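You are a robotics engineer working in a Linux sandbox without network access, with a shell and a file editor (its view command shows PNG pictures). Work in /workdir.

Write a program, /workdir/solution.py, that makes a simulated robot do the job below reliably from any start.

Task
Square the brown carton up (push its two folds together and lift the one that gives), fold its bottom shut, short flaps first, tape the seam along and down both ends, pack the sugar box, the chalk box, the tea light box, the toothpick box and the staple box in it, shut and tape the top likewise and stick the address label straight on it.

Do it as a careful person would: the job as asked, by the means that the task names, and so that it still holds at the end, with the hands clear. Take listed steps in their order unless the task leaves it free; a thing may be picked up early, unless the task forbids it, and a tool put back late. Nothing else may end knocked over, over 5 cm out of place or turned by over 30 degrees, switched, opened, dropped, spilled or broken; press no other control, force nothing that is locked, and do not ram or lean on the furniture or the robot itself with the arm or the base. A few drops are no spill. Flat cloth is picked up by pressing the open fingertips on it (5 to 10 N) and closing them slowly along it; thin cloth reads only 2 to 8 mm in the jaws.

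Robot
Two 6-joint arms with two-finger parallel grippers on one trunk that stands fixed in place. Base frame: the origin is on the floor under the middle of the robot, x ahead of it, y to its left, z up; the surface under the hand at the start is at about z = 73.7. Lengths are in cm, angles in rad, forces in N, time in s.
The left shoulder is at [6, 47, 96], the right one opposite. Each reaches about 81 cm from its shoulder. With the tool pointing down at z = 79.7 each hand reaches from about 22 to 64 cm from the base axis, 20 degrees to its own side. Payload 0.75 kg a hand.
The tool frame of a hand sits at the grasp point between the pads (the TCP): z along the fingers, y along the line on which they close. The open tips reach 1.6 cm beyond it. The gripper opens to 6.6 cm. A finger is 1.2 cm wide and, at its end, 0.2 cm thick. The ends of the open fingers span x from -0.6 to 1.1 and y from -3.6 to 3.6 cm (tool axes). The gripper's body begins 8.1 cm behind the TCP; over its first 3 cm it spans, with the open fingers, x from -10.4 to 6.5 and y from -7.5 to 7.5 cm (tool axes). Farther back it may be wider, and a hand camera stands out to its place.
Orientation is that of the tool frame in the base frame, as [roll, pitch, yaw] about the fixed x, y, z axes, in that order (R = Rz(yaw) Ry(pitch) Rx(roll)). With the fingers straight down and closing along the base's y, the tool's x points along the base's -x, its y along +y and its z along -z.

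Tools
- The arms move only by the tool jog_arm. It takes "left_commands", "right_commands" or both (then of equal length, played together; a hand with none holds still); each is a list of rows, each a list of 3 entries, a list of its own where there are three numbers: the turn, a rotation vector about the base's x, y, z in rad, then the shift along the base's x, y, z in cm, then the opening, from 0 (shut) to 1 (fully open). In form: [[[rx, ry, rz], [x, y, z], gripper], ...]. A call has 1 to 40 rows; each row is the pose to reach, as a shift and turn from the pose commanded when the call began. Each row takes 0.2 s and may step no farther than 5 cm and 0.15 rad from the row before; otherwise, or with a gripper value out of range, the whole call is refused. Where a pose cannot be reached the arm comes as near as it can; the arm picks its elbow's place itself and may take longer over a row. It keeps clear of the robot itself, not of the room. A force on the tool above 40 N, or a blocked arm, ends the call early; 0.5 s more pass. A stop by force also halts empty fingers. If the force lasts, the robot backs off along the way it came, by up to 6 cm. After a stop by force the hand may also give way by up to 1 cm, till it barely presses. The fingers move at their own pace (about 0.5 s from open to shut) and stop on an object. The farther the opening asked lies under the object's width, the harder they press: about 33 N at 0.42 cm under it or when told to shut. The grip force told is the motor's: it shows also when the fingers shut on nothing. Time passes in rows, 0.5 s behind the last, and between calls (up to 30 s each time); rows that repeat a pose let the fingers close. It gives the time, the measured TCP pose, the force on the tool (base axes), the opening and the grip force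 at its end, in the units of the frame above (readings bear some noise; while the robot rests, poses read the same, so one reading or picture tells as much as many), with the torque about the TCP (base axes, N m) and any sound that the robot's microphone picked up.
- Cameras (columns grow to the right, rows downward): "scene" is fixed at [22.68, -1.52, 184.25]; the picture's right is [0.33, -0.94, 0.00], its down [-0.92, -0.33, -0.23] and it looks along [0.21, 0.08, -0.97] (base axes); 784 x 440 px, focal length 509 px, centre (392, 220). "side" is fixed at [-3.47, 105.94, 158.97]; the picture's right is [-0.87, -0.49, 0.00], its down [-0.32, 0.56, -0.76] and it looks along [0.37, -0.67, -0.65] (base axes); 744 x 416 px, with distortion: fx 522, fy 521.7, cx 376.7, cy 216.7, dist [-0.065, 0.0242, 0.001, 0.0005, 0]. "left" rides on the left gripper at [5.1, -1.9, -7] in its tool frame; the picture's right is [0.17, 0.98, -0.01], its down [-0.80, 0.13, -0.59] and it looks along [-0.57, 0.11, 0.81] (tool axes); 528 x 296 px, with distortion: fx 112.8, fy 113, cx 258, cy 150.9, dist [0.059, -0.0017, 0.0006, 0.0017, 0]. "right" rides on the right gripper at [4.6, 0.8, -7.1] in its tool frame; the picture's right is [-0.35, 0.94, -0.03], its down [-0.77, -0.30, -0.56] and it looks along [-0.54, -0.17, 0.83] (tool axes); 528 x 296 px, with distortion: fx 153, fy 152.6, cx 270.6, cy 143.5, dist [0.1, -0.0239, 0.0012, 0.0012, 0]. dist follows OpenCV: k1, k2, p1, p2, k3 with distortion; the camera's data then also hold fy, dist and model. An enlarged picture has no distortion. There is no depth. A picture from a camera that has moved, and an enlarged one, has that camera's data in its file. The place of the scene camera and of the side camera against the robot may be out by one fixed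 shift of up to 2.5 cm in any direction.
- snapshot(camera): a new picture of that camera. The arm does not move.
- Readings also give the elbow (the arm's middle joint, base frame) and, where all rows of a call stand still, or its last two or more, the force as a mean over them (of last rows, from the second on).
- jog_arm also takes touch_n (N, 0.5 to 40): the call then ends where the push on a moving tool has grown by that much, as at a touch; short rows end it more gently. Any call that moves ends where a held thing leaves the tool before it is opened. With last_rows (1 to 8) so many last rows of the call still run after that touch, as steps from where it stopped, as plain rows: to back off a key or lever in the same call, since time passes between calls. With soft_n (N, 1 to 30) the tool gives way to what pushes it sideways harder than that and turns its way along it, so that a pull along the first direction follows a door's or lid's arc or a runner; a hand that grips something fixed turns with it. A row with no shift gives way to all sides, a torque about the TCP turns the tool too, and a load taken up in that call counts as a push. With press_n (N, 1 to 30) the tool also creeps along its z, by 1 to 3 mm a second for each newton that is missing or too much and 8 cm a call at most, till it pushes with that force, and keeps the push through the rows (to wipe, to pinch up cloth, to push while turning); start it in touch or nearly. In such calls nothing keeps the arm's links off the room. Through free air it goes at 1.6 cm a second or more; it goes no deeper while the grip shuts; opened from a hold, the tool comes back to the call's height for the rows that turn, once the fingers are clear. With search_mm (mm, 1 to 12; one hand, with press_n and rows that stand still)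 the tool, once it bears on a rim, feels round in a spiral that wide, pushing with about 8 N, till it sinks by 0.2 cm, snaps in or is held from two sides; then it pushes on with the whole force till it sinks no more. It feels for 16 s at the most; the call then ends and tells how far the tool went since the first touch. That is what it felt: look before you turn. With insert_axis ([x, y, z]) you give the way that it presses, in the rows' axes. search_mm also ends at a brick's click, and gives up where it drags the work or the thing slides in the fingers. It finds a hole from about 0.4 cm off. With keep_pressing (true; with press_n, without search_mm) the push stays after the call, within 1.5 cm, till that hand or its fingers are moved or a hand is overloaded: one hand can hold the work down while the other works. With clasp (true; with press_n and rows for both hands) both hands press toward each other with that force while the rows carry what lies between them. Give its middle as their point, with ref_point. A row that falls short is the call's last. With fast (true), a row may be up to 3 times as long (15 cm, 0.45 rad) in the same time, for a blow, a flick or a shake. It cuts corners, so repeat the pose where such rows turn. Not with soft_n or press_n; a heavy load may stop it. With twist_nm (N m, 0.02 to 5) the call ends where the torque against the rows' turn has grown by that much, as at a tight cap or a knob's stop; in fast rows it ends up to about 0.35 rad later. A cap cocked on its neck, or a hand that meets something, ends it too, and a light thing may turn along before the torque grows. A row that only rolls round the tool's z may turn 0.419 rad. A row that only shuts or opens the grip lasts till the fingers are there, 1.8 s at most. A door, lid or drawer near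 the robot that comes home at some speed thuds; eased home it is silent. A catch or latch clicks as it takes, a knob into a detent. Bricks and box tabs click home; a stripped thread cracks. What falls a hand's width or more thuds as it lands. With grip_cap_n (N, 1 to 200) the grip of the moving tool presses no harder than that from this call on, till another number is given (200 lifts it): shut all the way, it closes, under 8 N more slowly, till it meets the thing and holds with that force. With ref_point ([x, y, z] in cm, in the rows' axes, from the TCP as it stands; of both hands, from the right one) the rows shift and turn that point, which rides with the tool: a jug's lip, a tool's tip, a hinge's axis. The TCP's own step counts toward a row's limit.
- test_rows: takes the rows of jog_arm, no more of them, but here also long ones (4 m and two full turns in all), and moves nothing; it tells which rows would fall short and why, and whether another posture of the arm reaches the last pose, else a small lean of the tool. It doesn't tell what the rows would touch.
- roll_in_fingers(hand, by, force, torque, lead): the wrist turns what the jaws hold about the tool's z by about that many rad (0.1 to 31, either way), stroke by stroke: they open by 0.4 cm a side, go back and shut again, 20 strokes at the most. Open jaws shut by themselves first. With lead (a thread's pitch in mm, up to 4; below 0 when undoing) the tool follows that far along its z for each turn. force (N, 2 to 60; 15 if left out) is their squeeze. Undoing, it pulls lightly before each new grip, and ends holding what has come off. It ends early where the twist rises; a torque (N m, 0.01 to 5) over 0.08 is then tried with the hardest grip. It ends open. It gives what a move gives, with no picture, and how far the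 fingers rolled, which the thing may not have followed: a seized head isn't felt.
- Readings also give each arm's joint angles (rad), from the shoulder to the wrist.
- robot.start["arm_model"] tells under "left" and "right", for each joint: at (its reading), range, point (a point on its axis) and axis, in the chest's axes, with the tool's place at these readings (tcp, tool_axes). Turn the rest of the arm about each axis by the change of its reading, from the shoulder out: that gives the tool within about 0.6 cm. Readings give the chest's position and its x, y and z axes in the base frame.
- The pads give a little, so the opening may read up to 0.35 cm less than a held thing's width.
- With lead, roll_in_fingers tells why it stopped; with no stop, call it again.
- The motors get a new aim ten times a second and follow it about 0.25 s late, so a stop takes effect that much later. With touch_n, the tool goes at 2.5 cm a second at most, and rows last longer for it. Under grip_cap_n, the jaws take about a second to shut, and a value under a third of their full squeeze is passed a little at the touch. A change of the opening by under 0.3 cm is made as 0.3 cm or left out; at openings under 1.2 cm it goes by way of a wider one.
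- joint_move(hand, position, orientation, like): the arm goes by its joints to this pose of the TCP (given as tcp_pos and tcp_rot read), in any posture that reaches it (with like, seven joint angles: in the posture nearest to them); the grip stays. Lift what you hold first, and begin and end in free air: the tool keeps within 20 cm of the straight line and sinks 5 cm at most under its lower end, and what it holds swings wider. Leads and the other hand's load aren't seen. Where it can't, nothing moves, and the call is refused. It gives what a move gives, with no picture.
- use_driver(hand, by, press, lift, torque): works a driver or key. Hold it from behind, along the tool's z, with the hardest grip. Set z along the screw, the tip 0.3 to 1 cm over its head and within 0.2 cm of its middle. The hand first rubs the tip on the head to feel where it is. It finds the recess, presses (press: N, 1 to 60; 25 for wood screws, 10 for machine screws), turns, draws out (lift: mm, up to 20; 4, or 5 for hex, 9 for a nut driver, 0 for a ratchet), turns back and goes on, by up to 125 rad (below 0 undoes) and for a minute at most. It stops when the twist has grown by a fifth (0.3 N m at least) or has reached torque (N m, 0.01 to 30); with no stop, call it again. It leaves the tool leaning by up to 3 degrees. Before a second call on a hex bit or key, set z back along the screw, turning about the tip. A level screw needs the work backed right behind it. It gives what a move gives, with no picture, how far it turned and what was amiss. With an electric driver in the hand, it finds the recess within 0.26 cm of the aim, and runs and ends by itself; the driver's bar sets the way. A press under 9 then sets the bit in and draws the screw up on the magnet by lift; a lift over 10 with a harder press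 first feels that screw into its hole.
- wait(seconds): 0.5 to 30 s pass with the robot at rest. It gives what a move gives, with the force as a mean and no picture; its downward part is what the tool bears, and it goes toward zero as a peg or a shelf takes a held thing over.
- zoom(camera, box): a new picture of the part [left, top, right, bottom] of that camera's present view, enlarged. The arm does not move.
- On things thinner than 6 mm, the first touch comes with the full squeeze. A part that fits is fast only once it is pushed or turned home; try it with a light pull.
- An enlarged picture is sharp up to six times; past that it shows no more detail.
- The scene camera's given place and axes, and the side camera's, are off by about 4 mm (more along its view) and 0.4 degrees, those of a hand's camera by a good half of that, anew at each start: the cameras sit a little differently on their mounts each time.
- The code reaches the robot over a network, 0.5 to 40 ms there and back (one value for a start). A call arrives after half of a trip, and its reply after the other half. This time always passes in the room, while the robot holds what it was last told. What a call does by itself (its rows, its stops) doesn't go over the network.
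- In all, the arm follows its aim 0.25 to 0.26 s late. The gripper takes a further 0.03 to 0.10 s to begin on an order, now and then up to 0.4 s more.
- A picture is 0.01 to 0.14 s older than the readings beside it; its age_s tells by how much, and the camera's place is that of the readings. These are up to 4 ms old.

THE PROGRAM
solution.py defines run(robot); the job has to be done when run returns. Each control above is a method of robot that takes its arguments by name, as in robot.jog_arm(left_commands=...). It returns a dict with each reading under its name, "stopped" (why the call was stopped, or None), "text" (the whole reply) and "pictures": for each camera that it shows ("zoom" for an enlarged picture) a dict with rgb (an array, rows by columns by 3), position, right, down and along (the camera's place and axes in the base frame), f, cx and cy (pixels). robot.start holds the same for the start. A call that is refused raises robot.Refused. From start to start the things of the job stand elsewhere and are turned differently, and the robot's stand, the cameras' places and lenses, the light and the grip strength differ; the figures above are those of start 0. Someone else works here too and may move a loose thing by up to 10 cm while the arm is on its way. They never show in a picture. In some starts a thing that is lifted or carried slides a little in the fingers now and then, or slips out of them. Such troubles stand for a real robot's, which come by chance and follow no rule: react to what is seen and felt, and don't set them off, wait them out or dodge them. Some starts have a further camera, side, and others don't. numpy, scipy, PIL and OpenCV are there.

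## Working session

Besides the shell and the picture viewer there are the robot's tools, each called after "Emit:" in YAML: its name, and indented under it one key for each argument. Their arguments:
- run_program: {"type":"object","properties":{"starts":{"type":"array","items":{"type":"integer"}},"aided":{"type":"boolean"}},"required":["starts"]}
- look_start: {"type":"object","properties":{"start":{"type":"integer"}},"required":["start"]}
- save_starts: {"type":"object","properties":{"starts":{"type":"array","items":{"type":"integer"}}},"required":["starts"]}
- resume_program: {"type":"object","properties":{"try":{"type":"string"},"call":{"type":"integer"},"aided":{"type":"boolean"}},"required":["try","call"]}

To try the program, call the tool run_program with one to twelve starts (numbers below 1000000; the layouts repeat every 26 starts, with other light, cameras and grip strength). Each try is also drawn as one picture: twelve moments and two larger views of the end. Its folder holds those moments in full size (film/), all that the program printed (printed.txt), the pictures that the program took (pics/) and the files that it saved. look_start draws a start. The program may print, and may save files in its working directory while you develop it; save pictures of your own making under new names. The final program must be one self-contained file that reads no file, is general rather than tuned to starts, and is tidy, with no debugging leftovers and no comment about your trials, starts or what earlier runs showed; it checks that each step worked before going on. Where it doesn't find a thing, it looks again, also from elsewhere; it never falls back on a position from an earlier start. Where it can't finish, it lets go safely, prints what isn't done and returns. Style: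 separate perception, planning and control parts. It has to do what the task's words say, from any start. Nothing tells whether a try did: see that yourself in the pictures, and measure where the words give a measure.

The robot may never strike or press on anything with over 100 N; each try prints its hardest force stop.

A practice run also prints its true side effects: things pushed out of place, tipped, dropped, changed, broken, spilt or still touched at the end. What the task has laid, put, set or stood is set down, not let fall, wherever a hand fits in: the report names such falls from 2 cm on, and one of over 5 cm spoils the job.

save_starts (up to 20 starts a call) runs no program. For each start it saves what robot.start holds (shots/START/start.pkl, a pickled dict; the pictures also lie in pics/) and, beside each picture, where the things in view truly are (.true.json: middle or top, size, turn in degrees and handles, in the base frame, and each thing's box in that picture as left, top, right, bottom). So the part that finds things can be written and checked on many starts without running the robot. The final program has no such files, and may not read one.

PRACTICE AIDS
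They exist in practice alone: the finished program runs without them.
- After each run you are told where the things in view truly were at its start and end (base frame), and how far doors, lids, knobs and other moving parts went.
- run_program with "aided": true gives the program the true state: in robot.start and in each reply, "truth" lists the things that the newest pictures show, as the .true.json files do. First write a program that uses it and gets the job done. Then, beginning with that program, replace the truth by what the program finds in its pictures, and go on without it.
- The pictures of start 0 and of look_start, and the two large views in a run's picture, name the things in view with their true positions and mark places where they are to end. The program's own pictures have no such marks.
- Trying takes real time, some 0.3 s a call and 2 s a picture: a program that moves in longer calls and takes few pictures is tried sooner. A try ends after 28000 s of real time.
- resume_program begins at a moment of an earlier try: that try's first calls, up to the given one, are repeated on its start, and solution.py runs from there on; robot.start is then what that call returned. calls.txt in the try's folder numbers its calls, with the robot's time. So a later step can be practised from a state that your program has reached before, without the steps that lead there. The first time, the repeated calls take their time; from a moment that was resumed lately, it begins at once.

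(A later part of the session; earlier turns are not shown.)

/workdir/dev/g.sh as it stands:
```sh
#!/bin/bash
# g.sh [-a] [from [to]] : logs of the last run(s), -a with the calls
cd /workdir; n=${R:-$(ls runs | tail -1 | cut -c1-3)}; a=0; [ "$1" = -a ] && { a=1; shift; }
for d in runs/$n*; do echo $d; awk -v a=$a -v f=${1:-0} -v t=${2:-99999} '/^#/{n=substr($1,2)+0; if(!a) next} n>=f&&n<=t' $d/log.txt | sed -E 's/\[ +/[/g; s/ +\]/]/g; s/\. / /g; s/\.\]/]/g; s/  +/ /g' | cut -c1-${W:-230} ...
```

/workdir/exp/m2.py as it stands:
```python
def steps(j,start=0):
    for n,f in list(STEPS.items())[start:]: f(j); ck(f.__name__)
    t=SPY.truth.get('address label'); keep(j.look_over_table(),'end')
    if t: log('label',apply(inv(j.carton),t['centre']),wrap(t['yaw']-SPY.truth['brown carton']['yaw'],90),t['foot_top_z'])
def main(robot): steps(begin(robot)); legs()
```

```bash
cd /workdir && cat dev/b.sh && dev/b.sh exp/m2.py && wc -l solution.py src/*.py && cat dev/s.sh && cat dev/final.sh
```

```text
#!/bin/bash
# b.sh mainfile : build dev solution from src + spy
cd /workdir; cat src/*.py exp/spy.py "$@" > solution.py; python3 -m py_compile solution.py
  2701 solution.py
   192 src/00_head.py
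    32 src/05_arm.py
    63 src/15_things.py
   401 src/20_sight.py
   399 src/30_plan.py
    56 src/31_plan_pack.py
   200 src/32_plan_tape.py
    40 src/33_plan_label.py
   198 src/40_arms.py
   253 src/50_job.py
   293 src/51_job_carton.py
   231 src/52_job_tape.py
    50 src/54_job_pack.py
    52 src/56_job_label.py
    90 src/58_job_run.py
  5251 total
#!/bin/bash
# s.sh : compact log
W=${W:-175} /workdir/dev/g.sh "$@" | sed "s/heard: //" | uniq | tr '\n' ';' | sed -E 's/\|( (bb|fb|lb|rb)(90|89|91)| lw8[5-9]| lw9[0-4])*/|/g; s/; ![0-9]+ rip//g; s/; ![0-9]+ snap/S/g; s/CK //g; s/<run_path>.//g; s/[(]\x27([a-z_<>]+)\x27, [0-9]+[)],?/\1/g; s/ t=[0-9]+//g; s/the force on the tool passed its limit at//g; s/ [(]the read[^;]*//g; s/Trying again: stopped[^;]*/again/g; s/Trying again/again/g; s/out of reach, approached as far as the arm can: row [0-9]+//g; s/MOVED#[0-9]+ brown carton [[][^]]*[]] [[][^]]*8[5-7][.0-9]*[]];//g; s/;runs/\nruns/g'; echo
#!/bin/bash
cd /workdir; cat src/*.py > solution.py; python3 -m py_compile solution.py && python3 - <<'P'
import re,ast,collections
s=open('/workdir/solution.py').read(); c=collections.Counter(re.findall(r'\w+',s)); t=ast.parse(s)
names={n.name for n in ast.walk(t) if isinstance(n,(ast.FunctionDef,ast.ClassDef))}|{n.id for n in ast.walk(t) if isinstance(n,ast.Name) and isinstance(n.ctx,ast.Store)}|{a.asname or a.name for n in ast.walk(t) if isinstance(n,(ast.Import,ast.ImportFrom)) for a in n.names}|{n.attr for n in ast.walk(t) if isinstance(n,ast.Attribute) and isinstance(n.ctx,ast.Store)}
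print('unused',[n for n in names if c[n]<2 and n!='run'])
for f in ast.walk(t):
    if isinstance(f,ast.FunctionDef):
        st={n.id for n in ast.walk(f) if isinstance(n,ast.Name) and isinstance(n.ctx,ast.Store)}|{a.arg for a in f.args.args}; ld={n.id for n in ast.walk(f) if isinstance(n,ast.Name) and isinstance(n.ctx,ast.Load)}
        if st-ld-{'_','self'}: print('local',f.name,st-ld-{'_','self'})
L=s.split('\n'); print(len(L),'lines; over 140:',sum(len(l)>140 for l in L),'max',max(map(len,L)),'; 3 blank lines:',len(re.findall(r'\n\n\n\n',s)), '; short gaps:',re.findall(r'[^\n]\n\n?(?=((?:def|class) \w+))',s))
P
```

Emit:
run_program:
  starts: [67,49,92,64,43,29]
  aided: true

```text
start 67: the program ran to its end; ended at 1893 s after 830 calls; force stops 1, the hardest at 40 N; side effects: none; picture: runs/139_start67/film.png
truly, at the start (base frame, cm): brown carton middle [43.0, 25.5, 74.6], turned -85.0 degrees; sugar box middle [26.9, 59.3, 76.2], turned -95.0 degrees; brown carton inside top [38.6, 25.1, 82.3], turned -85.0 degrees; chalk box middle [51.5, 45.1, 75.5], turned -98.0 degrees; tea light box middle [28.4, 46.0, 76.1], turned -94.0 degrees; toothpick box middle [37.6, 54.4, 76.1], turned -74.0 degrees; staple box middle [24.7, 34.6, 75.7], turned 108.0 degrees; address label middle [44.2, -26.7, 81.9], turned -90.0 degrees; brown carton back bottom flap middle [35.5, 9.8, 75.5], turned to 0.0 degrees (shut 90.0, open 0.0); brown carton back wall middle [44.3, 10.6, 75.5], turned to 178.0 degrees (shut 90.0, open 0.0); brown carton left bottom flap middle [34.3, 27.8, 75.3], turned to 0.0 degrees (shut 90.0, open 0.0); brown carton front bottom flap middle [34.2, 24.7, 74.6], turned to 0.0 degrees (shut 90.0, open 0.0); brown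 carton left wall middle [42.8, 28.5, 75.3], turned to 2.0 degrees (shut 90.0, open 0.0); red tape gun middle [49.5, -9.5, 77.3], turned 9.0 degrees; brown carton back top flap middle [53.2, 11.3, 75.5], turned to 0.0 degrees (shut 90.0, open 0.0); brown carton left top flap middle [51.2, 29.2, 75.3], turned to 0.0 degrees (shut 90.0, open 0.0)
truly, at the end (base frame, cm): brown carton middle [46.1, 9.7, 79.7], turned -38.0 degrees; sugar box middle [41.1, 3.4, 76.6], turned 53.0 degrees; brown carton inside top [41.4, 3.7, 75.2], turned -38.0 degrees; chalk box middle [41.0, 3.5, 79.5], turned 53.0 degrees; tea light box middle [46.4, -1.1, 76.8], turned 51.0 degrees; toothpick box middle [34.7, 8.1, 76.9], turned -131.0 degrees; staple box middle [42.5, 5.1, 81.9], turned 54.0 degrees; address label middle [39.8, 1.3, 84.9], turned 52.0 degrees
truly, parts that move: brown carton back bottom flap turns from 90 (shut) to 0 (open) degrees: 0 at the start, -0.1 to 90.3 on the way, 90 at the end; brown carton back wall turns from 90 (shut) to 0 (open) degrees: 178 at the start, 45 to 178 on the way, 89.5 at the end; brown carton left bottom flap turns from 90 (shut) to 0 (open) degrees: 0 at the start, -13.1 to 127.8 on the way, 89.7 at the end; brown carton front bottom flap turns from 90 (shut) to 0 (open) degrees: 0 at the start, 0 to 90.3 on the way, 90 at the end; brown carton left wall turns from 90 (shut) to 0 (open) degrees: 2 at the start, 2 to 135 on the way, 90.5 at the end; brown carton back top flap turns from 90 (shut) to 0 (open) degrees: 0 at the start, -97.4 to 90.3 on the way, 90.3 at the end; brown carton left top flap turns from 90 (shut) to 0 (open) degrees: 0 at the start, -13 to 126.7 on the way, 90 at the end; brown carton front top flap turns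 from 90 (shut) to 0 (open) degrees: 0 at the start, -5.1 to 90.3 on the way, 90.2 at the end

start 49: the program ran to its end; ended at 784 s after 344 calls; force stops 0; side effects: branch carton front top is still touched; picture: runs/139_start49/film.png
truly, at the start (base frame, cm): brown carton middle [44.0, 7.4, 75.0], turned -69.0 degrees; sugar box middle [55.6, 34.8, 76.6], turned 20.0 degrees; brown carton inside top [39.9, 5.9, 82.7], turned -69.0 degrees; chalk box middle [59.1, 49.5, 75.9], turned 96.0 degrees; tea light box middle [39.8, 33.7, 76.5], turned 124.0 degrees; toothpick box middle [38.2, 43.9, 76.5], turned -155.0 degrees; staple box middle [43.6, 24.2, 76.1], turned 49.0 degrees; address label middle [64.6, -41.0, 82.4], turned -41.0 degrees; brown carton front bottom flap middle [35.7, 4.3, 75.0], turned to 0.0 degrees (shut 90.0, open 0.0); brown carton left bottom flap middle [35.0, 7.3, 75.7], turned to 0.0 degrees (shut 90.0, open 0.0); brown carton back bottom flap middle [41.0, -9.7, 75.9], turned to 0.0 degrees (shut 90.0, open 0.0); brown carton left wall middle [43.0, 10.3, 75.7], turned to 2.0 degrees (shut 90.0, open 0.0); brown carton back wall middle [49.3, -6.6, 75.9], turned to 178.0 degrees (shut 90.0, open 0.0); brown carton left top flap middle [50.9, 13.2, 75.7], turned to 0.0 degrees (shut 90.0, open 0.0); brown carton front top flap middle [52.4, 10.6, 75.0], turned to 0.0 degrees (shut 90.0, open 0.0); brown carton back top flap middle [57.6, -3.5, 75.9], turned to 0.0 degrees (shut 90.0, open 0.0)
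truly, at the end (base frame, cm): brown carton middle [46.0, 8.0, 80.1], turned -43.0 degrees; sugar box middle [55.6, 34.8, 76.6], turned 20.0 degrees; brown carton inside top [40.7, 2.4, 75.7], turned -43.0 degrees; chalk box middle [59.1, 49.5, 75.9], turned 96.0 degrees; tea light box middle [40.7, 34.6, 76.5], turned -169.0 degrees; toothpick box middle [38.2, 43.9, 76.5], turned -155.0 degrees; staple box middle [48.5, 42.7, 76.1], turned 55.0 degrees; address label middle [64.6, -41.0, 82.4], turned -41.0 degrees; brown carton front top flap middle [46.1, 8.2, 89.0], turned to -2.5 degrees (shut 90.0, open 0.0); brown carton left top flap middle [32.9, 9.7, 88.6], turned to -0.9 degrees (shut 90.0, open 0.0); brown carton right top flap middle [48.7, -4.9, 88.6], turned to -1.0 degrees (shut 90.0, open 0.0); brown carton back top flap middle [35.7, -3.3, 89.0], turned to 0.8 degrees (shut 90.0, open 0.0); brown carton left wall middle [32.9, 9.6, 80.1], turned to 89.5 degrees (shut 90.0, open 0.0); brown carton front bottom flap middle [43.3, 5.2, 75.0], turned to 90.2 degrees (shut 90.0, open 0.0); brown carton left bottom flap middle [35.7, 7.0, 75.4], turned to 89.9 degrees (shut 90.0, open 0.0); brown carton right wall middle [48.6, -4.9, 80.1], turned to 89.5 degrees (shut 90.0, open 0.0)
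truly, parts that move: brown carton front bottom flap turns from 90 (shut) to 0 (open) degrees: 0 at the start, 0 to 90.3 on the way, 90.2 at the end; brown carton left bottom flap turns from 90 (shut) to 0 (open) degrees: 0 at the start, -12.9 to 125.9 on the way, 89.9 at the end; brown carton back bottom flap turns from 90 (shut) to 0 (open) degrees: 0 at the start, -0.8 to 90.3 on the way, 90.3 at the end; brown carton left wall turns from 90 (shut) to 0 (open) degrees: 2 at the start, 2 to 135 on the way, 89.5 at the end; brown carton back wall turns from 90 (shut) to 0 (open) degrees: 178 at the start, 45 to 178 on the way, 90.5 at the end; brown carton left top flap turns from 90 (shut) to 0 (open) degrees: 0 at the start, -12.9 to 1.7 on the way, -0.9 at the end; brown carton front top flap turns from 90 (shut) to 0 (open) degrees: 0 at the start, -2.6 to 1.4 on the way, -2.5 at the end; brown carton back top flap turns from 90 (shut) to 0 (open) degrees: 0 at the start, 0 to 1.4 on the way, 0.8 at the end

start 92: the program ran to its end; ended at 1659 s after 726 calls; force stops 0; side effects: none; picture: runs/139_start92/film.png
truly, at the start (base frame, cm): brown carton middle [47.9, 2.6, 75.2], turned -58.0 degrees; sugar box middle [55.8, 21.0, 76.8], turned -20.0 degrees; brown carton inside top [44.2, 0.2, 82.8], turned -58.0 degrees; chalk box middle [27.3, 41.0, 76.1], turned 150.0 degrees; tea light box middle [42.4, 19.1, 76.7], turned -67.0 degrees; toothpick box middle [36.8, 30.3, 76.7], turned -78.0 degrees; staple box middle [30.1, 19.1, 76.3], turned 77.0 degrees; address label middle [77.3, -37.2, 82.5], turned -92.0 degrees; brown carton left bottom flap middle [39.1, 0.6, 75.8], turned to 0.0 degrees (shut 90.0, open 0.0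); brown carton front bottom flap middle [40.4, -2.1, 75.2], turned to 0.0 degrees (shut 90.0, open 0.0); brown carton left wall middle [46.3, 5.2, 75.8], turned to 2.0 degrees (shut 90.0, open 0.0); brown carton back bottom flap middle [48.4, -14.8, 76.1], turned to 0.0 degrees (shut 90.0, open 0.0); brown carton right bottom flap middle [50.4, -17.1, 75.4], turned to -0.0 degrees (shut 90.0, open 0.0); brown carton back wall middle [55.9, -10.0, 76.1], turned to 178.0 degrees (shut 90.0, open 0.0); brown carton right wall middle [57.6, -12.6, 75.4], turned to 2.0 degrees (shut 90.0, open 0.0); brown carton left top flap middle [53.5, 9.7, 75.8], turned to 0.0 degrees (shut 90.0, open 0.0)
truly, at the end (base frame, cm): brown carton middle [46.8, 10.3, 80.2], turned -38.0 degrees; sugar box middle [41.3, 3.5, 77.1], turned -128.0 degrees; brown carton inside top [42.1, 4.3, 75.8], turned -38.0 degrees; chalk box middle [41.6, 4.1, 80.0], turned 52.0 degrees; tea light box middle [46.3, -0.2, 77.4], turned -126.0 degrees; toothpick box middle [34.9, 8.1, 77.4], turned -126.0 degrees; staple box middle [42.8, 5.6, 82.4], turned 51.0 degrees; address label middle [40.7, 1.5, 85.5], turned 55.0 degrees
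truly, parts that move: brown carton left bottom flap turns from 90 (shut) to 0 (open) degrees: 0 at the start, -13.6 to 129.1 on the way, 89.7 at the end; brown carton front bottom flap turns from 90 (shut) to 0 (open) degrees: 0 at the start, 0 to 90.3 on the way, 90 at the end; brown carton left wall turns from 90 (shut) to 0 (open) degrees: 2 at the start, 2 to 135 on the way, 89.9 at the end; brown carton back bottom flap turns from 90 (shut) to 0 (open) degrees: 0 at the start, -0.6 to 90.3 on the way, 90 at the end; brown carton right bottom flap turns from 90 (shut) to 0 (open) degrees: -0 at the start, -14.8 to 129.2 on the way, 89.7 at the end; brown carton back wall turns from 90 (shut) to 0 (open) degrees: 178 at the start, 45 to 178 on the way, 90.1 at the end; brown carton right wall turns from 90 (shut) to 0 (open) degrees: 2 at the start, 2 to 135 on the way, 89.9 at the end; brown carton left top flap turns from 90 (shut) to 0 (open) degrees: 0 at the start, -12.9 to 126 on the way, 90 at the end

start 64: the program ran to its end; ended at 1561 s after 754 calls; force stops 0; side effects: none; picture: runs/139_start64/film.png
truly, at the start (base frame, cm): brown carton middle [35.1, 17.1, 74.5], turned -79.0 degrees; sugar box middle [29.8, 56.0, 76.1], turned -147.0 degrees; brown carton inside top [30.7, 16.2, 82.1], turned -79.0 degrees; chalk box middle [54.5, 22.0, 75.4], turned 103.0 degrees; tea light box middle [43.4, 36.7, 76.0], turned -80.0 degrees; toothpick box middle [51.1, 37.8, 76.0], turned 133.0 degrees; staple box middle [42.9, 48.6, 75.6], turned 112.0 degrees; address label middle [45.9, -31.3, 81.8], turned -82.0 degrees; brown carton back bottom flap middle [29.3, 0.7, 75.4], turned to 0.0 degrees (shut 90.0, open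 0.0); brown carton back wall middle [38.0, 2.4, 75.4], turned to 178.0 degrees (shut 90.0, open 0.0); brown carton front bottom flap middle [26.3, 15.4, 74.5], turned to 0.0 degrees (shut 90.0, open 0.0); brown carton left bottom flap middle [26.1, 18.4, 75.1], turned to 0.0 degrees (shut 90.0, open 0.0); brown carton back top flap middle [46.7, 4.1, 75.4], turned to 0.0 degrees (shut 90.0, open 0.0); brown carton left wall middle [34.5, 20.1, 75.1], turned to 2.0 degrees (shut 90.0, open 0.0); brown carton front top flap middle [43.8, 18.8, 74.5], turned to 0.0 degrees (shut 90.0, open 0.0); red tape gun middle [44.3, -17.6, 77.2], turned 22.0 degrees
truly, at the end (base frame, cm): brown carton middle [46.1, 12.9, 79.5], turned -34.0 degrees; sugar box middle [40.8, 5.6, 76.4], turned 56.0 degrees; brown carton inside top [41.8, 6.5, 75.1], turned -34.0 degrees; chalk box middle [41.0, 5.9, 79.3], turned 56.0 degrees; tea light box middle [46.7, 2.1, 76.7], turned -124.0 degrees; toothpick box middle [34.6, 10.0, 76.7], turned 57.0 degrees; staple box middle [42.5, 7.8, 81.7], turned 55.0 degrees; address label middle [40.1, 4.2, 84.8], turned 56.0 degrees
truly, parts that move: brown carton back bottom flap turns from 90 (shut) to 0 (open) degrees: 0 at the start, -0.1 to 90.3 on the way, 90 at the end; brown carton back wall turns from 90 (shut) to 0 (open) degrees: 178 at the start, 45 to 178 on the way, 87.8 at the end; brown carton front bottom flap turns from 90 (shut) to 0 (open) degrees: 0 at the start, 0 to 90.3 on the way, 90 at the end; brown carton left bottom flap turns from 90 (shut) to 0 (open) degrees: 0 at the start, -14.3 to 126.9 on the way, 89.7 at the end; brown carton back top flap turns from 90 (shut) to 0 (open) degrees: 0 at the start, -96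 to 90.3 on the way, 90.3 at the end; brown carton left wall turns from 90 (shut) to 0 (open) degrees: 2 at the start, 2 to 135 on the way, 92.2 at the end; brown carton front top flap turns from 90 (shut) to 0 (open) degrees: 0 at the start, -4.7 to 90.3 on the way, 90.2 at the end; brown carton left top flap turns from 90 (shut) to 0 (open) degrees: 0 at the start, -13 to 130.4 on the way, 90 at the end

start 43: the program ran to its end; ended at 1483 s after 693 calls; force stops 0; side effects: none; picture: runs/139_start43/film.png
truly, at the start (base frame, cm): brown carton middle [45.7, 2.5, 73.4], turned -80.0 degrees; sugar box middle [64.3, 25.3, 75.1], turned -65.0 degrees; brown carton inside top [41.3, 1.7, 81.1], turned -80.0 degrees; chalk box middle [52.6, 22.8, 74.4], turned -86.0 degrees; tea light box middle [45.8, 31.1, 75.0], turned -101.0 degrees; toothpick box middle [40.5, 44.0, 75.0], turned -41.0 degrees; staple box middle [55.0, 42.6, 74.6], turned 52.0 degrees; address label middle [52.6, -49.5, 80.8], turned -108.0 degrees; brown carton left bottom flap middle [36.8, 3.9, 74.1], turned to 0.0 degrees (shut 90.0, open 0.0); brown carton front bottom flap middle [36.9, 0.9, 73.4], turned to 0.0 degrees (shut 90.0, open 0.0); brown carton back bottom flap middle [39.6, -13.9, 74.3], turned to 0.0 degrees (shut 90.0, open 0.0); brown carton left wall middle [45.1, 5.4, 74.1], turned to 2.0 degrees (shut 90.0, open 0.0); brown carton back wall middle [48.3, -12.3, 74.3], turned to 178.0 degrees (shut 90.0, open 0.0); brown carton left top flap middle [53.5, 7.0, 74.1], turned to 0.0 degrees (shut 90.0, open 0.0); brown carton front top flap middle [54.4, 4.1, 73.4], turned to 0.0 degrees (shut 90.0, open 0.0); brown carton back top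 flap middle [57.1, -10.7, 74.3], turned to 0.0 degrees (shut 90.0, open 0.0)
truly, at the end (base frame, cm): brown carton middle [47.0, 11.4, 78.5], turned -39.0 degrees; sugar box middle [41.5, 4.5, 75.4], turned -128.0 degrees; brown carton inside top [42.2, 5.4, 74.0], turned -39.0 degrees; chalk box middle [41.8, 4.7, 78.3], turned -128.0 degrees; tea light box middle [46.4, 0.7, 75.7], turned -132.0 degrees; toothpick box middle [35.6, 9.9, 75.7], turned -127.0 degrees; staple box middle [43.0, 6.7, 80.7], turned -125.0 degrees; address label middle [40.7, 2.4, 83.8], turned 50.0 degrees
truly, parts that move: brown carton left bottom flap turns from 90 (shut) to 0 (open) degrees: 0 at the start, -12.3 to 127.4 on the way, 89.7 at the end; brown carton front bottom flap turns from 90 (shut) to 0 (open) degrees: 0 at the start, -0.2 to 90.3 on the way, 90 at the end; brown carton back bottom flap turns from 90 (shut) to 0 (open) degrees: 0 at the start, -1.5 to 90.3 on the way, 90 at the end; brown carton left wall turns from 90 (shut) to 0 (open) degrees: 2 at the start, 2 to 135 on the way, 88.5 at the end; brown carton back wall turns from 90 (shut) to 0 (open) degrees: 178 at the start, 45 to 178 on the way, 91.5 at the end; brown carton left top flap turns from 90 (shut) to 0 (open) degrees: 0 at the start, -12.9 to 125.8 on the way, 90 at the end; brown carton front top flap turns from 90 (shut) to 0 (open) degrees: 0 at the start, -4.9 to 90.3 on the way, 90.2 at the end; brown carton back top flap turns from 90 (shut) to 0 (open) degrees: 0 at the start, -98.9 to 90.3 on the way, 90.3 at the end

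start 29: the program ran to its end; ended at 1602 s after 726 calls; force stops 1, the hardest at 45 N; side effects: none; picture: runs/139_start29/film.png
truly, at the start (base frame, cm): brown carton middle [39.0, 9.3, 73.9], turned -56.0 degrees; sugar box middle [34.4, 45.6, 75.5], turned -15.0 degrees; brown carton inside top [35.3, 6.8, 81.5], turned -56.0 degrees; chalk box middle [34.4, 27.1, 74.8], turned -79.0 degrees; tea light box middle [50.9, 36.8, 75.4], turned -113.0 degrees; toothpick box middle [47.9, 48.5, 75.4], turned -28.0 degrees; staple box middle [62.4, 36.9, 75.0], turned -117.0 degrees; address label middle [58.9, -36.9, 81.2], turned -78.0 degrees; brown carton back bottom flap middle [40.0, -8.1, 74.8], turned to 0.0 degrees (shut 90.0, open 0.0); brown carton front bottom flap middle [31.6, 4.4, 73.9], turned to 0.0 degrees (shut 90.0, open 0.0); brown carton left bottom flap middle [30.3, 7.1, 74.5], turned to 0.0 degrees (shut 90.0, open 0.0); brown carton back wall middle [47.4, -3.1, 74.8], turned to 178.0 degrees (shut 90.0, open 0.0); brown carton left wall middle [37.3, 11.8, 74.5], turned to 2.0 degrees (shut 90.0, open 0.0); brown carton back top flap middle [54.7, 1.9, 74.8], turned to 0.0 degrees (shut 90.0, open 0.0); brown carton front top flap middle [46.4, 14.3, 73.9], turned to 0.0 degrees (shut 90.0, open 0.0); brown carton left top flap middle [44.3, 16.6, 74.5], turned to 0.0 degrees (shut 90.0, open 0.0)
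truly, at the end (base frame, cm): brown carton middle [46.4, 9.7, 78.9], turned -36.0 degrees; sugar box middle [41.3, 3.3, 75.8], turned -126.0 degrees; brown carton inside top [41.9, 3.6, 74.5], turned -36.0 degrees; chalk box middle [41.4, 3.6, 78.7], turned -125.0 degrees; tea light box middle [46.8, -0.8, 76.1], turned 54.0 degrees; toothpick box middle [35.2, 8.2, 76.1], turned -124.0 degrees; staple box middle [42.9, 5.4, 81.1], turned 56.0 degrees; address label middle [39.5, 1.2, 84.2], turned 54.0 degrees
truly, parts that move: brown carton back bottom flap turns from 90 (shut) to 0 (open) degrees: 0 at the start, -1.5 to 90.3 on the way, 90 at the end; brown carton front bottom flap turns from 90 (shut) to 0 (open) degrees: 0 at the start, -0.2 to 90.3 on the way, 90 at the end; brown carton left bottom flap turns from 90 (shut) to 0 (open) degrees: 0 at the start, -14.7 to 125.9 on the way, 89.7 at the end; brown carton back wall turns from 90 (shut) to 0 (open) degrees: 178 at the start, 45 to 178 on the way, 87.7 at the end; brown carton left wall turns from 90 (shut) to 0 (open) degrees: 2 at the start, 2 to 135 on the way, 92.3 at the end; brown carton back top flap turns from 90 (shut) to 0 (open) degrees: 0 at the start, -101.9 to 90.3 on the way, 90.3 at the end; brown carton front top flap turns from 90 (shut) to 0 (open) degrees: 0 at the start, -4.9 to 90.3 on the way, 90.2 at the end; brown carton left top flap turns from 90 (shut) to 0 (open) degrees: 0 at the start, -12.4 to 126 on the way, 90 at the end
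```

```bash
cd /workdir && dev/s.sh | sed -E 's/ held#[^;]*;//g'; tail -3 runs/139_start49/printed.txt
```

```text
runs/139_start29;calibrate 65;w 36.0;w 35.0; !107 stopped in row 4 (left hand):  45 N;again;w 36.0;w 35.0; fit#153 [0.4 -3.8] -0 [2] | ;square_up 153;shut_bottom 215;r-RR;r-RRR; fit#263 [0.3 0.4] -2 [0 0 0 0 0] err -0.1 -1.5 0 |;r-RRR;-r_RS;tape_bottom 302;fill 478;shut_top 528; fit#538 [0.1 0.1] 1 [-3 1 0 -1 0] err -0.3 -1.4 -0 | ;r-__R;rRRR;-----RRR;r-RRS; fit#619 [0 0.1] 1 [-3 0 0 0 0] err -0.3 -1.4 -0 | bt90 ft90 lt90 rt90; fit#629 [0 -0] -0 [-3 0 0 0 0] err -0.3 -1.4 -0 | ; fit#640 [0.1 0.6] 1 [-3 0 0 0 0] err -0.3 -1.5 -0 | ;tape_top 640; fit#655 [-0 -0] -0 [-3 0 0 0 0] err -0.2 -1.5 0 | L[39.1 3.2 89.6] 54 t20; fit#692 [-1.4 -1.3] 0 [-3 0 0 0 0] err -0.3 -1.4 -0 | L[39.5 1.2 84.2] 54 t0;stick_label 693;return_gun 713;label [-3.5 -0.9 5.2] 0.0 [84.1, 84.2]; fit#718 [0 -0] 0 [-3 0 0 0 0] err -0.3 -1.4 -0 | L[39.5 1.2 84.2] 54 t0
runs/139_start43;calibrate 65;w 35.8;w 34.9; fit#101 [0.2 -4.8] 0 [2] | ;square_up 101;shut_bottom 163;r-RR;--rRRR;-----RRR;r-RRS;tape_bottom 254;fill 450;shut_top 511;-r_R;-r_RR;r-RRR;r-RRS;tape_top 609;stick_label 662;return_gun 680;label [-3.3 -0.5 5.4] -1.0 [83.7, 83.8]
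runs/139_start49;calibrate 69;w 36.6;w 35.5; fit#141 [0.3 -3.6] 1 [1] | ;square_up 141;shut_bottom 203;-rR_;r-RRR;-----RRR;r-RRS;tape_bottom 295;again: the right hand cannot reach [34 -8 86].;FAIL [steps fill persist splay_near_flap travel route] Halt: the right hand cannot reach [34 -8 86]
runs/139_start64;calibrate 70;w 35.9;again: the fold did not give.;w 35.9;w 34.8;square_up 133;[60 85 39 85] ;shut_bottom 195;-r_R;r-RRR, rip;-----RRR;r-RRS;tape_bottom 285;fill 481;shut_top 531;r-_R;rRRR;rRRR;r-RR; !603 right hand  (row 2: the arm would meet the robot's body; short by 0.4 cm and 0.0 rad) [-0.76, 0.85, 1.18, -1.14, 0.5; !604 right hand  (row 1: the arm would meet the robot's body; short by 2.2 cm and 0.087 rad) [-0.76, 0.85, 1.18, -1.14, 0S; !612 right hand  (row 11: joint 6 at its end (1 is at the shoulder); short by 0.6 cm and 0.105 rad) [1.42, -0.2, 1.75, 0;tape_top 632;stick_label 687;return_gun 738;label [-2.7 -0.4 5.1] 0.0 [84.7, 84.8]
runs/139_start67;calibrate 66;w 35.9;w 35.0;square_up 118;[55 85 37 83] ;shut_bottom 181; !206 stopped in row 5 (right hand):  40 N;again; fit#214 [0.6 5.5] -6 [1 1 0 -2 0] err 0.3 -0.1 0 | ; fit#216 [0.6 5.5] -6 [1 1 0 -1 -5] err 0.3 -0.1 0 | ;r-RR;r-RRR;----RRR;r-RRS;tape_bottom 331;fill 502;shut_top 552;again: the tape gun has no room at the carton's first end.; !601 left hand  (row 13: the arm can't take that pose from this posture; short by 0.9 cm and 0.052 rad) [-0.54, -0.02, 1; !604 left hand  (row 2: the arm can't take that pose from this posture; short by 2.4 cm and 0.052 rad) [-0.54, -0.02, 1.9; !607 left hand  (row 2: the arm can't take that pose from this posture; short by 1.9 cm and 0.035 rad) [-0.52, -0.02, 1.9;again: an arm could not get to its place.;r-R_;-rRRR;-----RRR;r-RRS;tape_top 715;stick_label 772;return_gun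 817;label [-2.7 -0.5 4.8] 0.0 [84.9, 85.0]
runs/139_start92;calibrate 63;w 36.0;w 34.9; fit#171 [0.1 -5.3] -0 [1] | ; fit#173 [0.1 -5.3] -0 [1] | ;square_up 173;shut_bottom 235;r-RR;-rRRR;-----rRRR;r-R_S;tape_bottom 325;fill 487;shut_top 537;r-_R;-r-RRR;------RRR;r-R_S;tape_top 642;stick_label 695;return_gun 714;label [-2.3 -1.4 5.1] 3.0 [85.4, 85.5];
```

```bash
cd /workdir && cat src/50_job.py src/58_job_run.py
```

```text
def check(condition, failure):
    if not condition:
        raise Halt(failure)


class Job:
    """The steps of the job."""

    def __init__(self, robot):
        self.arms, self.work = Arms(robot), Workplace()
        self.sight, self.overview = Sight(robot, self.arms), None
        self.flat = self.tube = self.carton = self.bench = self.gun_home = self.gun_hold = self.gun_seat = self.taken_at = None
        self.foot, self.far_flap, self.handled = LONG_HINGE + FLAP, 0, set()

    # Moving about, and recovering from a failed step

    def travel(self, load=(), tries=3, **paths):
        """Brings the hands through free air to the beginnings of their paths."""
        arms, blocks = self.arms, self.work.solids()
        for hand in set(HANDS) - set(paths):
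            blocks = blocks + moved(arms.base[hand], arm_solids(hand, arms.joints(hand), arms.opening(hand)))
        for hand in paths:
            if arms.adrift[hand]:
                arms.restart(hand)
        routes = {hand: route(hand, arms.solve(hand, arms.aim[hand], arms.joints(hand)), [inv(arms.base[hand]) @ T for T in path],
                              arms.gap[hand], moved(inv(arms.base[hand]), blocks), load) for hand, path in paths.items()}
        try:
            arms.follow(**routes)
        except FellShort:
            check(tries > 1, "an arm could not get to its place")
            self.travel(load, tries - 1, **paths)

    def park(self, *hands):
        away = {hand: [parked(hand)] for hand in hands or HANDS if apart(self.arms.aim[hand], parked(hand)) > 4}
        if away:
            self.travel(**away)

    def let_go(self):
        """Eases off, sets down what the hands carry and takes them out of the way."""
        arms = self.arms
        with suppress(Halt):
            arms.move(**both(arms.pose), push=both(lambda _: 0 * Z))
        for hand in HANDS:
            with suppress(Halt):
                self.withdraw(hand)
        with suppress(Halt):
            self.park()

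    def withdraw(self, hand):
        arms, work = self.arms, self.work
        gun = hand == "right" and self.gun_hold is not None and self.holds_gun()
        box = hand == "left" and arms.gap[hand] + 3 < arms.opening(hand)
        if not gun and not box:
            arms.burden[hand], arms.contact[hand] = (0.0, TIP), TIP
            if arms.opening(hand) > 0.08:  # shut on nothing, the fingers stay so: in opening, one could slip under something
                arms.go(hand, gap=min(arms.opening(hand) + 2, FULL_OPENING), hold=2)
        if apart(arms.aim[hand], parked(hand)) > 4:
            with suppress(Halt):
                arms.go(hand, way_out(hand, arms.aim[hand], 5.0, work.solids()), speed=6)
            arms.draw_in(hand)
        if gun:
            self.park("left")
            self.put_gun(bench_room(work))
        elif box:
            self.travel(left=[raised(self.taken_at, 4.5), self.taken_at], load=[block(5, 2.6, 3)])
            self.set_box_down(self.taken_at)

    def persist(self, step, look=None, tries=3):
        """Does a step. Where it fails, lets go, looks how things stand and begins it anew."""
        for _ in range(tries - 1):
            try:
                return step()
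            except Halt as failure:
                print(f"Trying again: {failure}.")
                self.let_go()
                if look:
                    look()
        return step()

    # Finding the things

    def look_over_table(self):
        self.park()
        self.overview = self.sight.look([block((22, 86), (-72, 66), (74, 78))], 0, 0.1)
        return self.overview

    def views(self):
        yield self.overview
        yield self.look_over_table()
        for hand, y in product(HANDS, (45, 15)):
            self.travel(**{hand: [pose([38, SIDE[hand] * y, 104], DOWN)]})
            view = self.sight.from_hand(hand)
            self.park()
            yield view

    def seek(self, name, find):
        """Finds a thing in the latest overview, else in a new one, else from the hands."""
        return first((T for T in map(find, self.views()) if T is not None), f"the {name} is nowhere to be seen")

    def spot_box(self, name, view):
        work = self.work
        covered = view.plan(view.paint(work.solids("table", "platform", "sign", *BOXES)), work.table + BOXES[name][0][2])
        return find_box(view, name, work.table, work.top > covered, name in self.handled)

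    def seek_boxes(self, names):
        self.work.boxes = {name: self.seek(name, partial(self.spot_box, name)) for name in names}

    def locate_gun(self):
        self.look_over_table()
        self.work.gun = self.seek("tape gun", lambda view: find_gun(view, self.work.table))
        return self.work.gun

    def survey(self):
        """Finds all things while the carton lies flat."""
        work = self.work
        self.look_over_table()
        self.flat = self.seek("carton", lambda view: find_flat_carton(view, *((74, 3) if work.table is None else (work.table,))))
        work.table, work.carton = self.flat[2, 3], [apply(self.flat, FLAT_CARTON)]
        work.gun = self.seek("tape gun", lambda view: find_gun(view, work.table))
        work.label = self.seek("label", lambda view: find_label(view, work.table))
        work.feeder = moved(work.label, [FEEDER, LABEL_END])
        work.top = find_table(self.overview, work.table, work.solids("table", "platform", "sign", *BOXES))
        self.seek_boxes(BOXES)
        others = self.overview.paint([apply(T, box_corners(name) * 1.2) for name, T in work.boxes.items()] + work.feeder)
        work.sign = find_sign(self.overview, work.table, work.top > self.overview.plan(others, work.table))

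    def flat_unmoved(self):
        now = fit_flat_carton(self.sight.look(self.work.carton), self.flat, 0.001)
        if now is not None and apart(now, self.flat) < 0.4:
            return True
        self.survey()
        return False

    def measure_arm(self, hand):
        looks, before = [], self.flat
        for T in viewpoints(hand, before[:3, 3], self.work.solids()):
            self.travel(**{hand: [T]})
            self.arms.call("wait", seconds=0.5)
            looks.append((self.arms.joints(hand), self.sight.from_hand(hand).hide([apply(self.work.gun, GUN_ROLL)], 2)))
        self.park()
        return fit_arm(hand, looks, before) if self.flat_unmoved() else None

    def find_carton(self, guess, shape, spread=()):
        """Looks at the opened carton, which should be near the guess and have this shape. None if it isn't so."""
        for margin in (7, 18):
            view = self.sight.look(moved(guess, shape(*[0] * len(spread))), margin)
            found = fit_carton(view, guess, shape, spread)
            if found and apart(found[0], guess) < margin - 2:
                self.work.carton = moved(found[0], shape(*found[1]))
                return found
        return None

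    def see_tube(self, guess, bottom_open=True):
        """Finds the carton that lies on a long wall, and checks that it is square."""
        def tube(shear):
            return moved(raised(lying(pose()), HALF_WIDTH * (cos(shear) - 1)), carton_panels(lower=bottom_open, shear=shear))

        self.work.carton = moved(guess, tube(0))
        self.park()
        found = self.find_carton(guess, tube, [10])
        check(found and abs(found[1][0]) < 20, "the carton does not lie square")
        self.tube = found[0]

    def expect_carton(self, carton, flaps):
        self.carton, self.work.carton = carton, moved(carton, carton_panels(flaps, self.foot > LID + 1))

    def see_carton(self, flaps):
        """Finds the upright carton, whose upper flaps should stand at about these angles, and returns their angles."""
        found = self.find_carton(self.carton, lambda shear, *more: carton_panels(np.add(flaps, more), self.foot > LID + 1, shear),
                                 [4] + [25] * 4)
        check(found, "the carton does not stand as it should")
        self.carton = found[0]
        return np.add(flaps, found[1][1:])

    # Handling the boxes

    def take_box(self, name, **limits):
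        """Grips a box with the left hand and lifts it. Returns the tool's pose in the box's frame."""
        arms, work = self.arms, self.work
        arms.gap["left"], hovering = FULL_OPENING, None
        for _ in range(4):
            grasp, hold = first(box_grasps(work, name, **limits), f"the {name} cannot be gripped where it lies now")
            if hovering is not None and travel_time(grasp, hovering, 1.5, 17) < 1:
                break
            self.travel(left=[backed(grasp, 6), grasp])
            arms.settle("left")
            hovering, box = grasp, self.spot_box(name, self.sight.from_hand("left"))
            check(box is not None, f"the {name} is not where it was seen")
            work.boxes[name] = box
        for path in ([backed(grasp, 4), backed(grasp, 0.9)], grasp):
            arms.go("left", path, speed=6)
            check(arms.overshoot("left")[2] < 0.85, f"the fingers came down on something at the {name}")
        arms.go("left", gap=0, hold=4, grip_cap_n=14)
        self.taken_at = grasp
        self.handled.add(name)
        self.check_box(name)
        arms.go("left", raised(grasp, 4.5), speed=8)
        self.check_box(name)
        return hold

    def check_box(self, name):
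        check(min(abs(self.arms.opening("left") + 0.1 - across) for across in BOXES[name][0][1:]) < 0.45,
              f"the {name} is not between the fingers")

    def set_box_down(self, tool):
        self.arms.go("left", raised(tool, 0.1), speed=6)
        self.arms.go("left", gap=FULL_OPENING, hold=2)
        self.arms.go("left", backed(tool, 6), grip_cap_n=200)

    def draw_box(self, name):
        """Draws a box that cannot be gripped where it lies into better reach."""
        arms, near = self.arms, self.work.boxes[name][0, 3] < 32
        path, arms.gap["left"] = (dragging(self.work, name), 0.0) if near else (raking(self.work, name), 3.0)
        self.travel(left=path)
        arms.settle("left")
        if near:
            arms.go("left", path[1], speed=5)
            arms.go("left", push=-6 * Z)
            arms.bear("left", 7, 1.2)
            arms.go("left", path[2] @ inv(path[1]) @ arms.aim["left"], speed=3)
        arms.go("left", path[3:] if near else path[1:], push=0 * Z, speed=6)
        self.look_over_table()
        self.seek_boxes(self.work.boxes)

    def set_box_aside(self, name, room):
        """Takes a box and sets it down on a free spot or, if it is out of reach, draws it nearer."""
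        work = self.work
        holds = {pitch: hold for pitch in BOX_PITCHES for _, hold in islice(box_grasps(work, name, (pitch,)), 1)}
        if not holds:
            self.draw_box(name)
            return
        spots = ((pitch, free_spot(work, name, hold, room)) for pitch, hold in holds.items())
        pitch, spot = first(((pitch, spot)
                             for pitch, spot in spots if spot is not None), f"there is no free place for the {name}")
        hold = self.take_box(name, pitches=sorted(BOX_PITCHES, key=lambda other: abs(other - pitch - 1)))
        self.travel(left=[raised(spot @ hold, 4.5), spot @ hold], load=[apply(inv(hold), box_corners(name))])
        self.check_box(name)
        self.set_box_down(spot @ hold)
        work.boxes[name] = spot

    def lay_flat(self, name, hold):
        """Sets down the held box, which stood on a long side, and tips it over."""
        arms, path = self.arms, tipping(self.work, name, hold)
        self.travel(left=[raised(path[0], 4.5), *path], load=[block(5, 2.6, 3)])
        arms.go("left", raised(path[0], 0.1), speed=6)
        arms.go("left", gap=FULL_OPENING, hold=2)
        arms.go("left", path[1], speed=6)
        arms.go("left", gap=0, hold=4)
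        arms.go("left", path[2:4], speed=4, turn=20)
        arms.go("left", gap=BOXES[name][0][2] + 1.5, hold=2)
        arms.go("left", path[4:], speed=4, grip_cap_n=200)

    # The steps of the job, in their order

    def calibrate(self):
        """Learns where the hands truly are, and where the scene camera is, from views of the flat carton."""
        arms = self.arms
        self.survey()
        for hand in HANDS:
            found = first((found for found in map(self.measure_arm, [hand] * 3) if found),
                          f"the {hand} arm could not be measured")
            arms.zero[hand], arms.base[hand], arms.mount[hand] = found
            arms.aim[hand] = arms.pose(hand)
        middle = pose(np.mean([SHOULDER[hand] - apply(arms.base[hand], SHOULDER[hand]) for hand in HANDS], axis=0))
        self.sight.correction, self.work.table = middle, self.work.table + middle[2, 3]
        for hand in HANDS:
            arms.base[hand], arms.aim[hand] = middle @ arms.base[hand], middle @ arms.aim[hand]
        self.survey()
        self.gun_home = self.work.gun

    def square_up(self):
        def attempt():
            self.open_carton(next(heights))
            self.overbend()

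        heights = cycle(((0.24, 0.8), (0.38, 0.9), (0.3, 0.68)))
        self.persist(attempt, self.survey, 8)

    def shut_bottom(self):
        self.stand_up("folding the bottom")
        self.fold_flaps(0)

    def tape_bottom(self):
        self.tape(lambda: bench_room(self.work))

    def fill(self):
        self.persist(self.lay_down, lambda: self.see_carton(SHUT))
        self.stand_up("packing")
        self.persist(self.splay_near_flap, lambda: self.see_carton((0, 0, -SPLAY / 2, 0)))
        self.centre_carton((0, 0, -SPLAY, 0))
        self.pack()

    def shut_top(self):
        self.see_carton((0, 0, -SPLAY, 0))
        self.bench = self.work.bench("folding the top", self.foot)
        self.fold_flaps(SPLAY)

    def tape_top(self):
        goal = self.work.bench("labelling", self.foot)
        self.tape(lambda: label_room(self.work, self.carton, goal))
        self.persist(lambda: self.slide_carton(goal, SHUT), lambda: self.see_carton(SHUT))

    def stick_label(self):
        hold = level = seen = None
        for _ in range(5):
            if hold is None:
                level = self.persist(self.peel_label)
            elif (seen := self.lay_label(hold)) is not None:
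                break
            hold = self.show_label(level)
        check(seen is not None, "the label did not stay on the carton")
        check(abs(wrap(heading(seen[:3, 0]) - heading(self.carton[:3, 1]))) < 5, "the label does not lie straight")

    def return_gun(self):
        """Brings the gun back to where it was at the start, unless it lies there."""
        for _ in range(5):
            if travel_time(self.locate_gun() @ GUN_MIDDLE, self.gun_home @ GUN_MIDDLE, 2.5, 12) < 1:
                return
            self.persist(lambda: self.slide_gun([self.gun_home]) or self.free_gun() or self.move_gun(), self.locate_gun)
        raise Halt("the tape gun is not back in its place")


STEPS = {"find the things": Job.calibrate, "square the carton up": Job.square_up, "fold the bottom shut": Job.shut_bottom,
         "tape the bottom": Job.tape_bottom, "pack the boxes": Job.fill, "fold the top shut": Job.shut_top,
         "tape the top": Job.tape_top, "stick the label on": Job.stick_label, "put the tape gun back": Job.return_gun}


def run(robot):
    job, undone = Job(robot), list(STEPS)
    try:
        while undone:
            STEPS[undone[0]](job)
            undone.pop(0)
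        print("The carton is packed, taped and labelled.")
    except Halt as failure:
        job.let_go()
        if job.gun_home is not None:
            with suppress(Halt):
                job.return_gun()
                undone.pop()
        print(f"Stopped: {failure}. Not done: {', '.join(undone) or 'nothing'}.")
```

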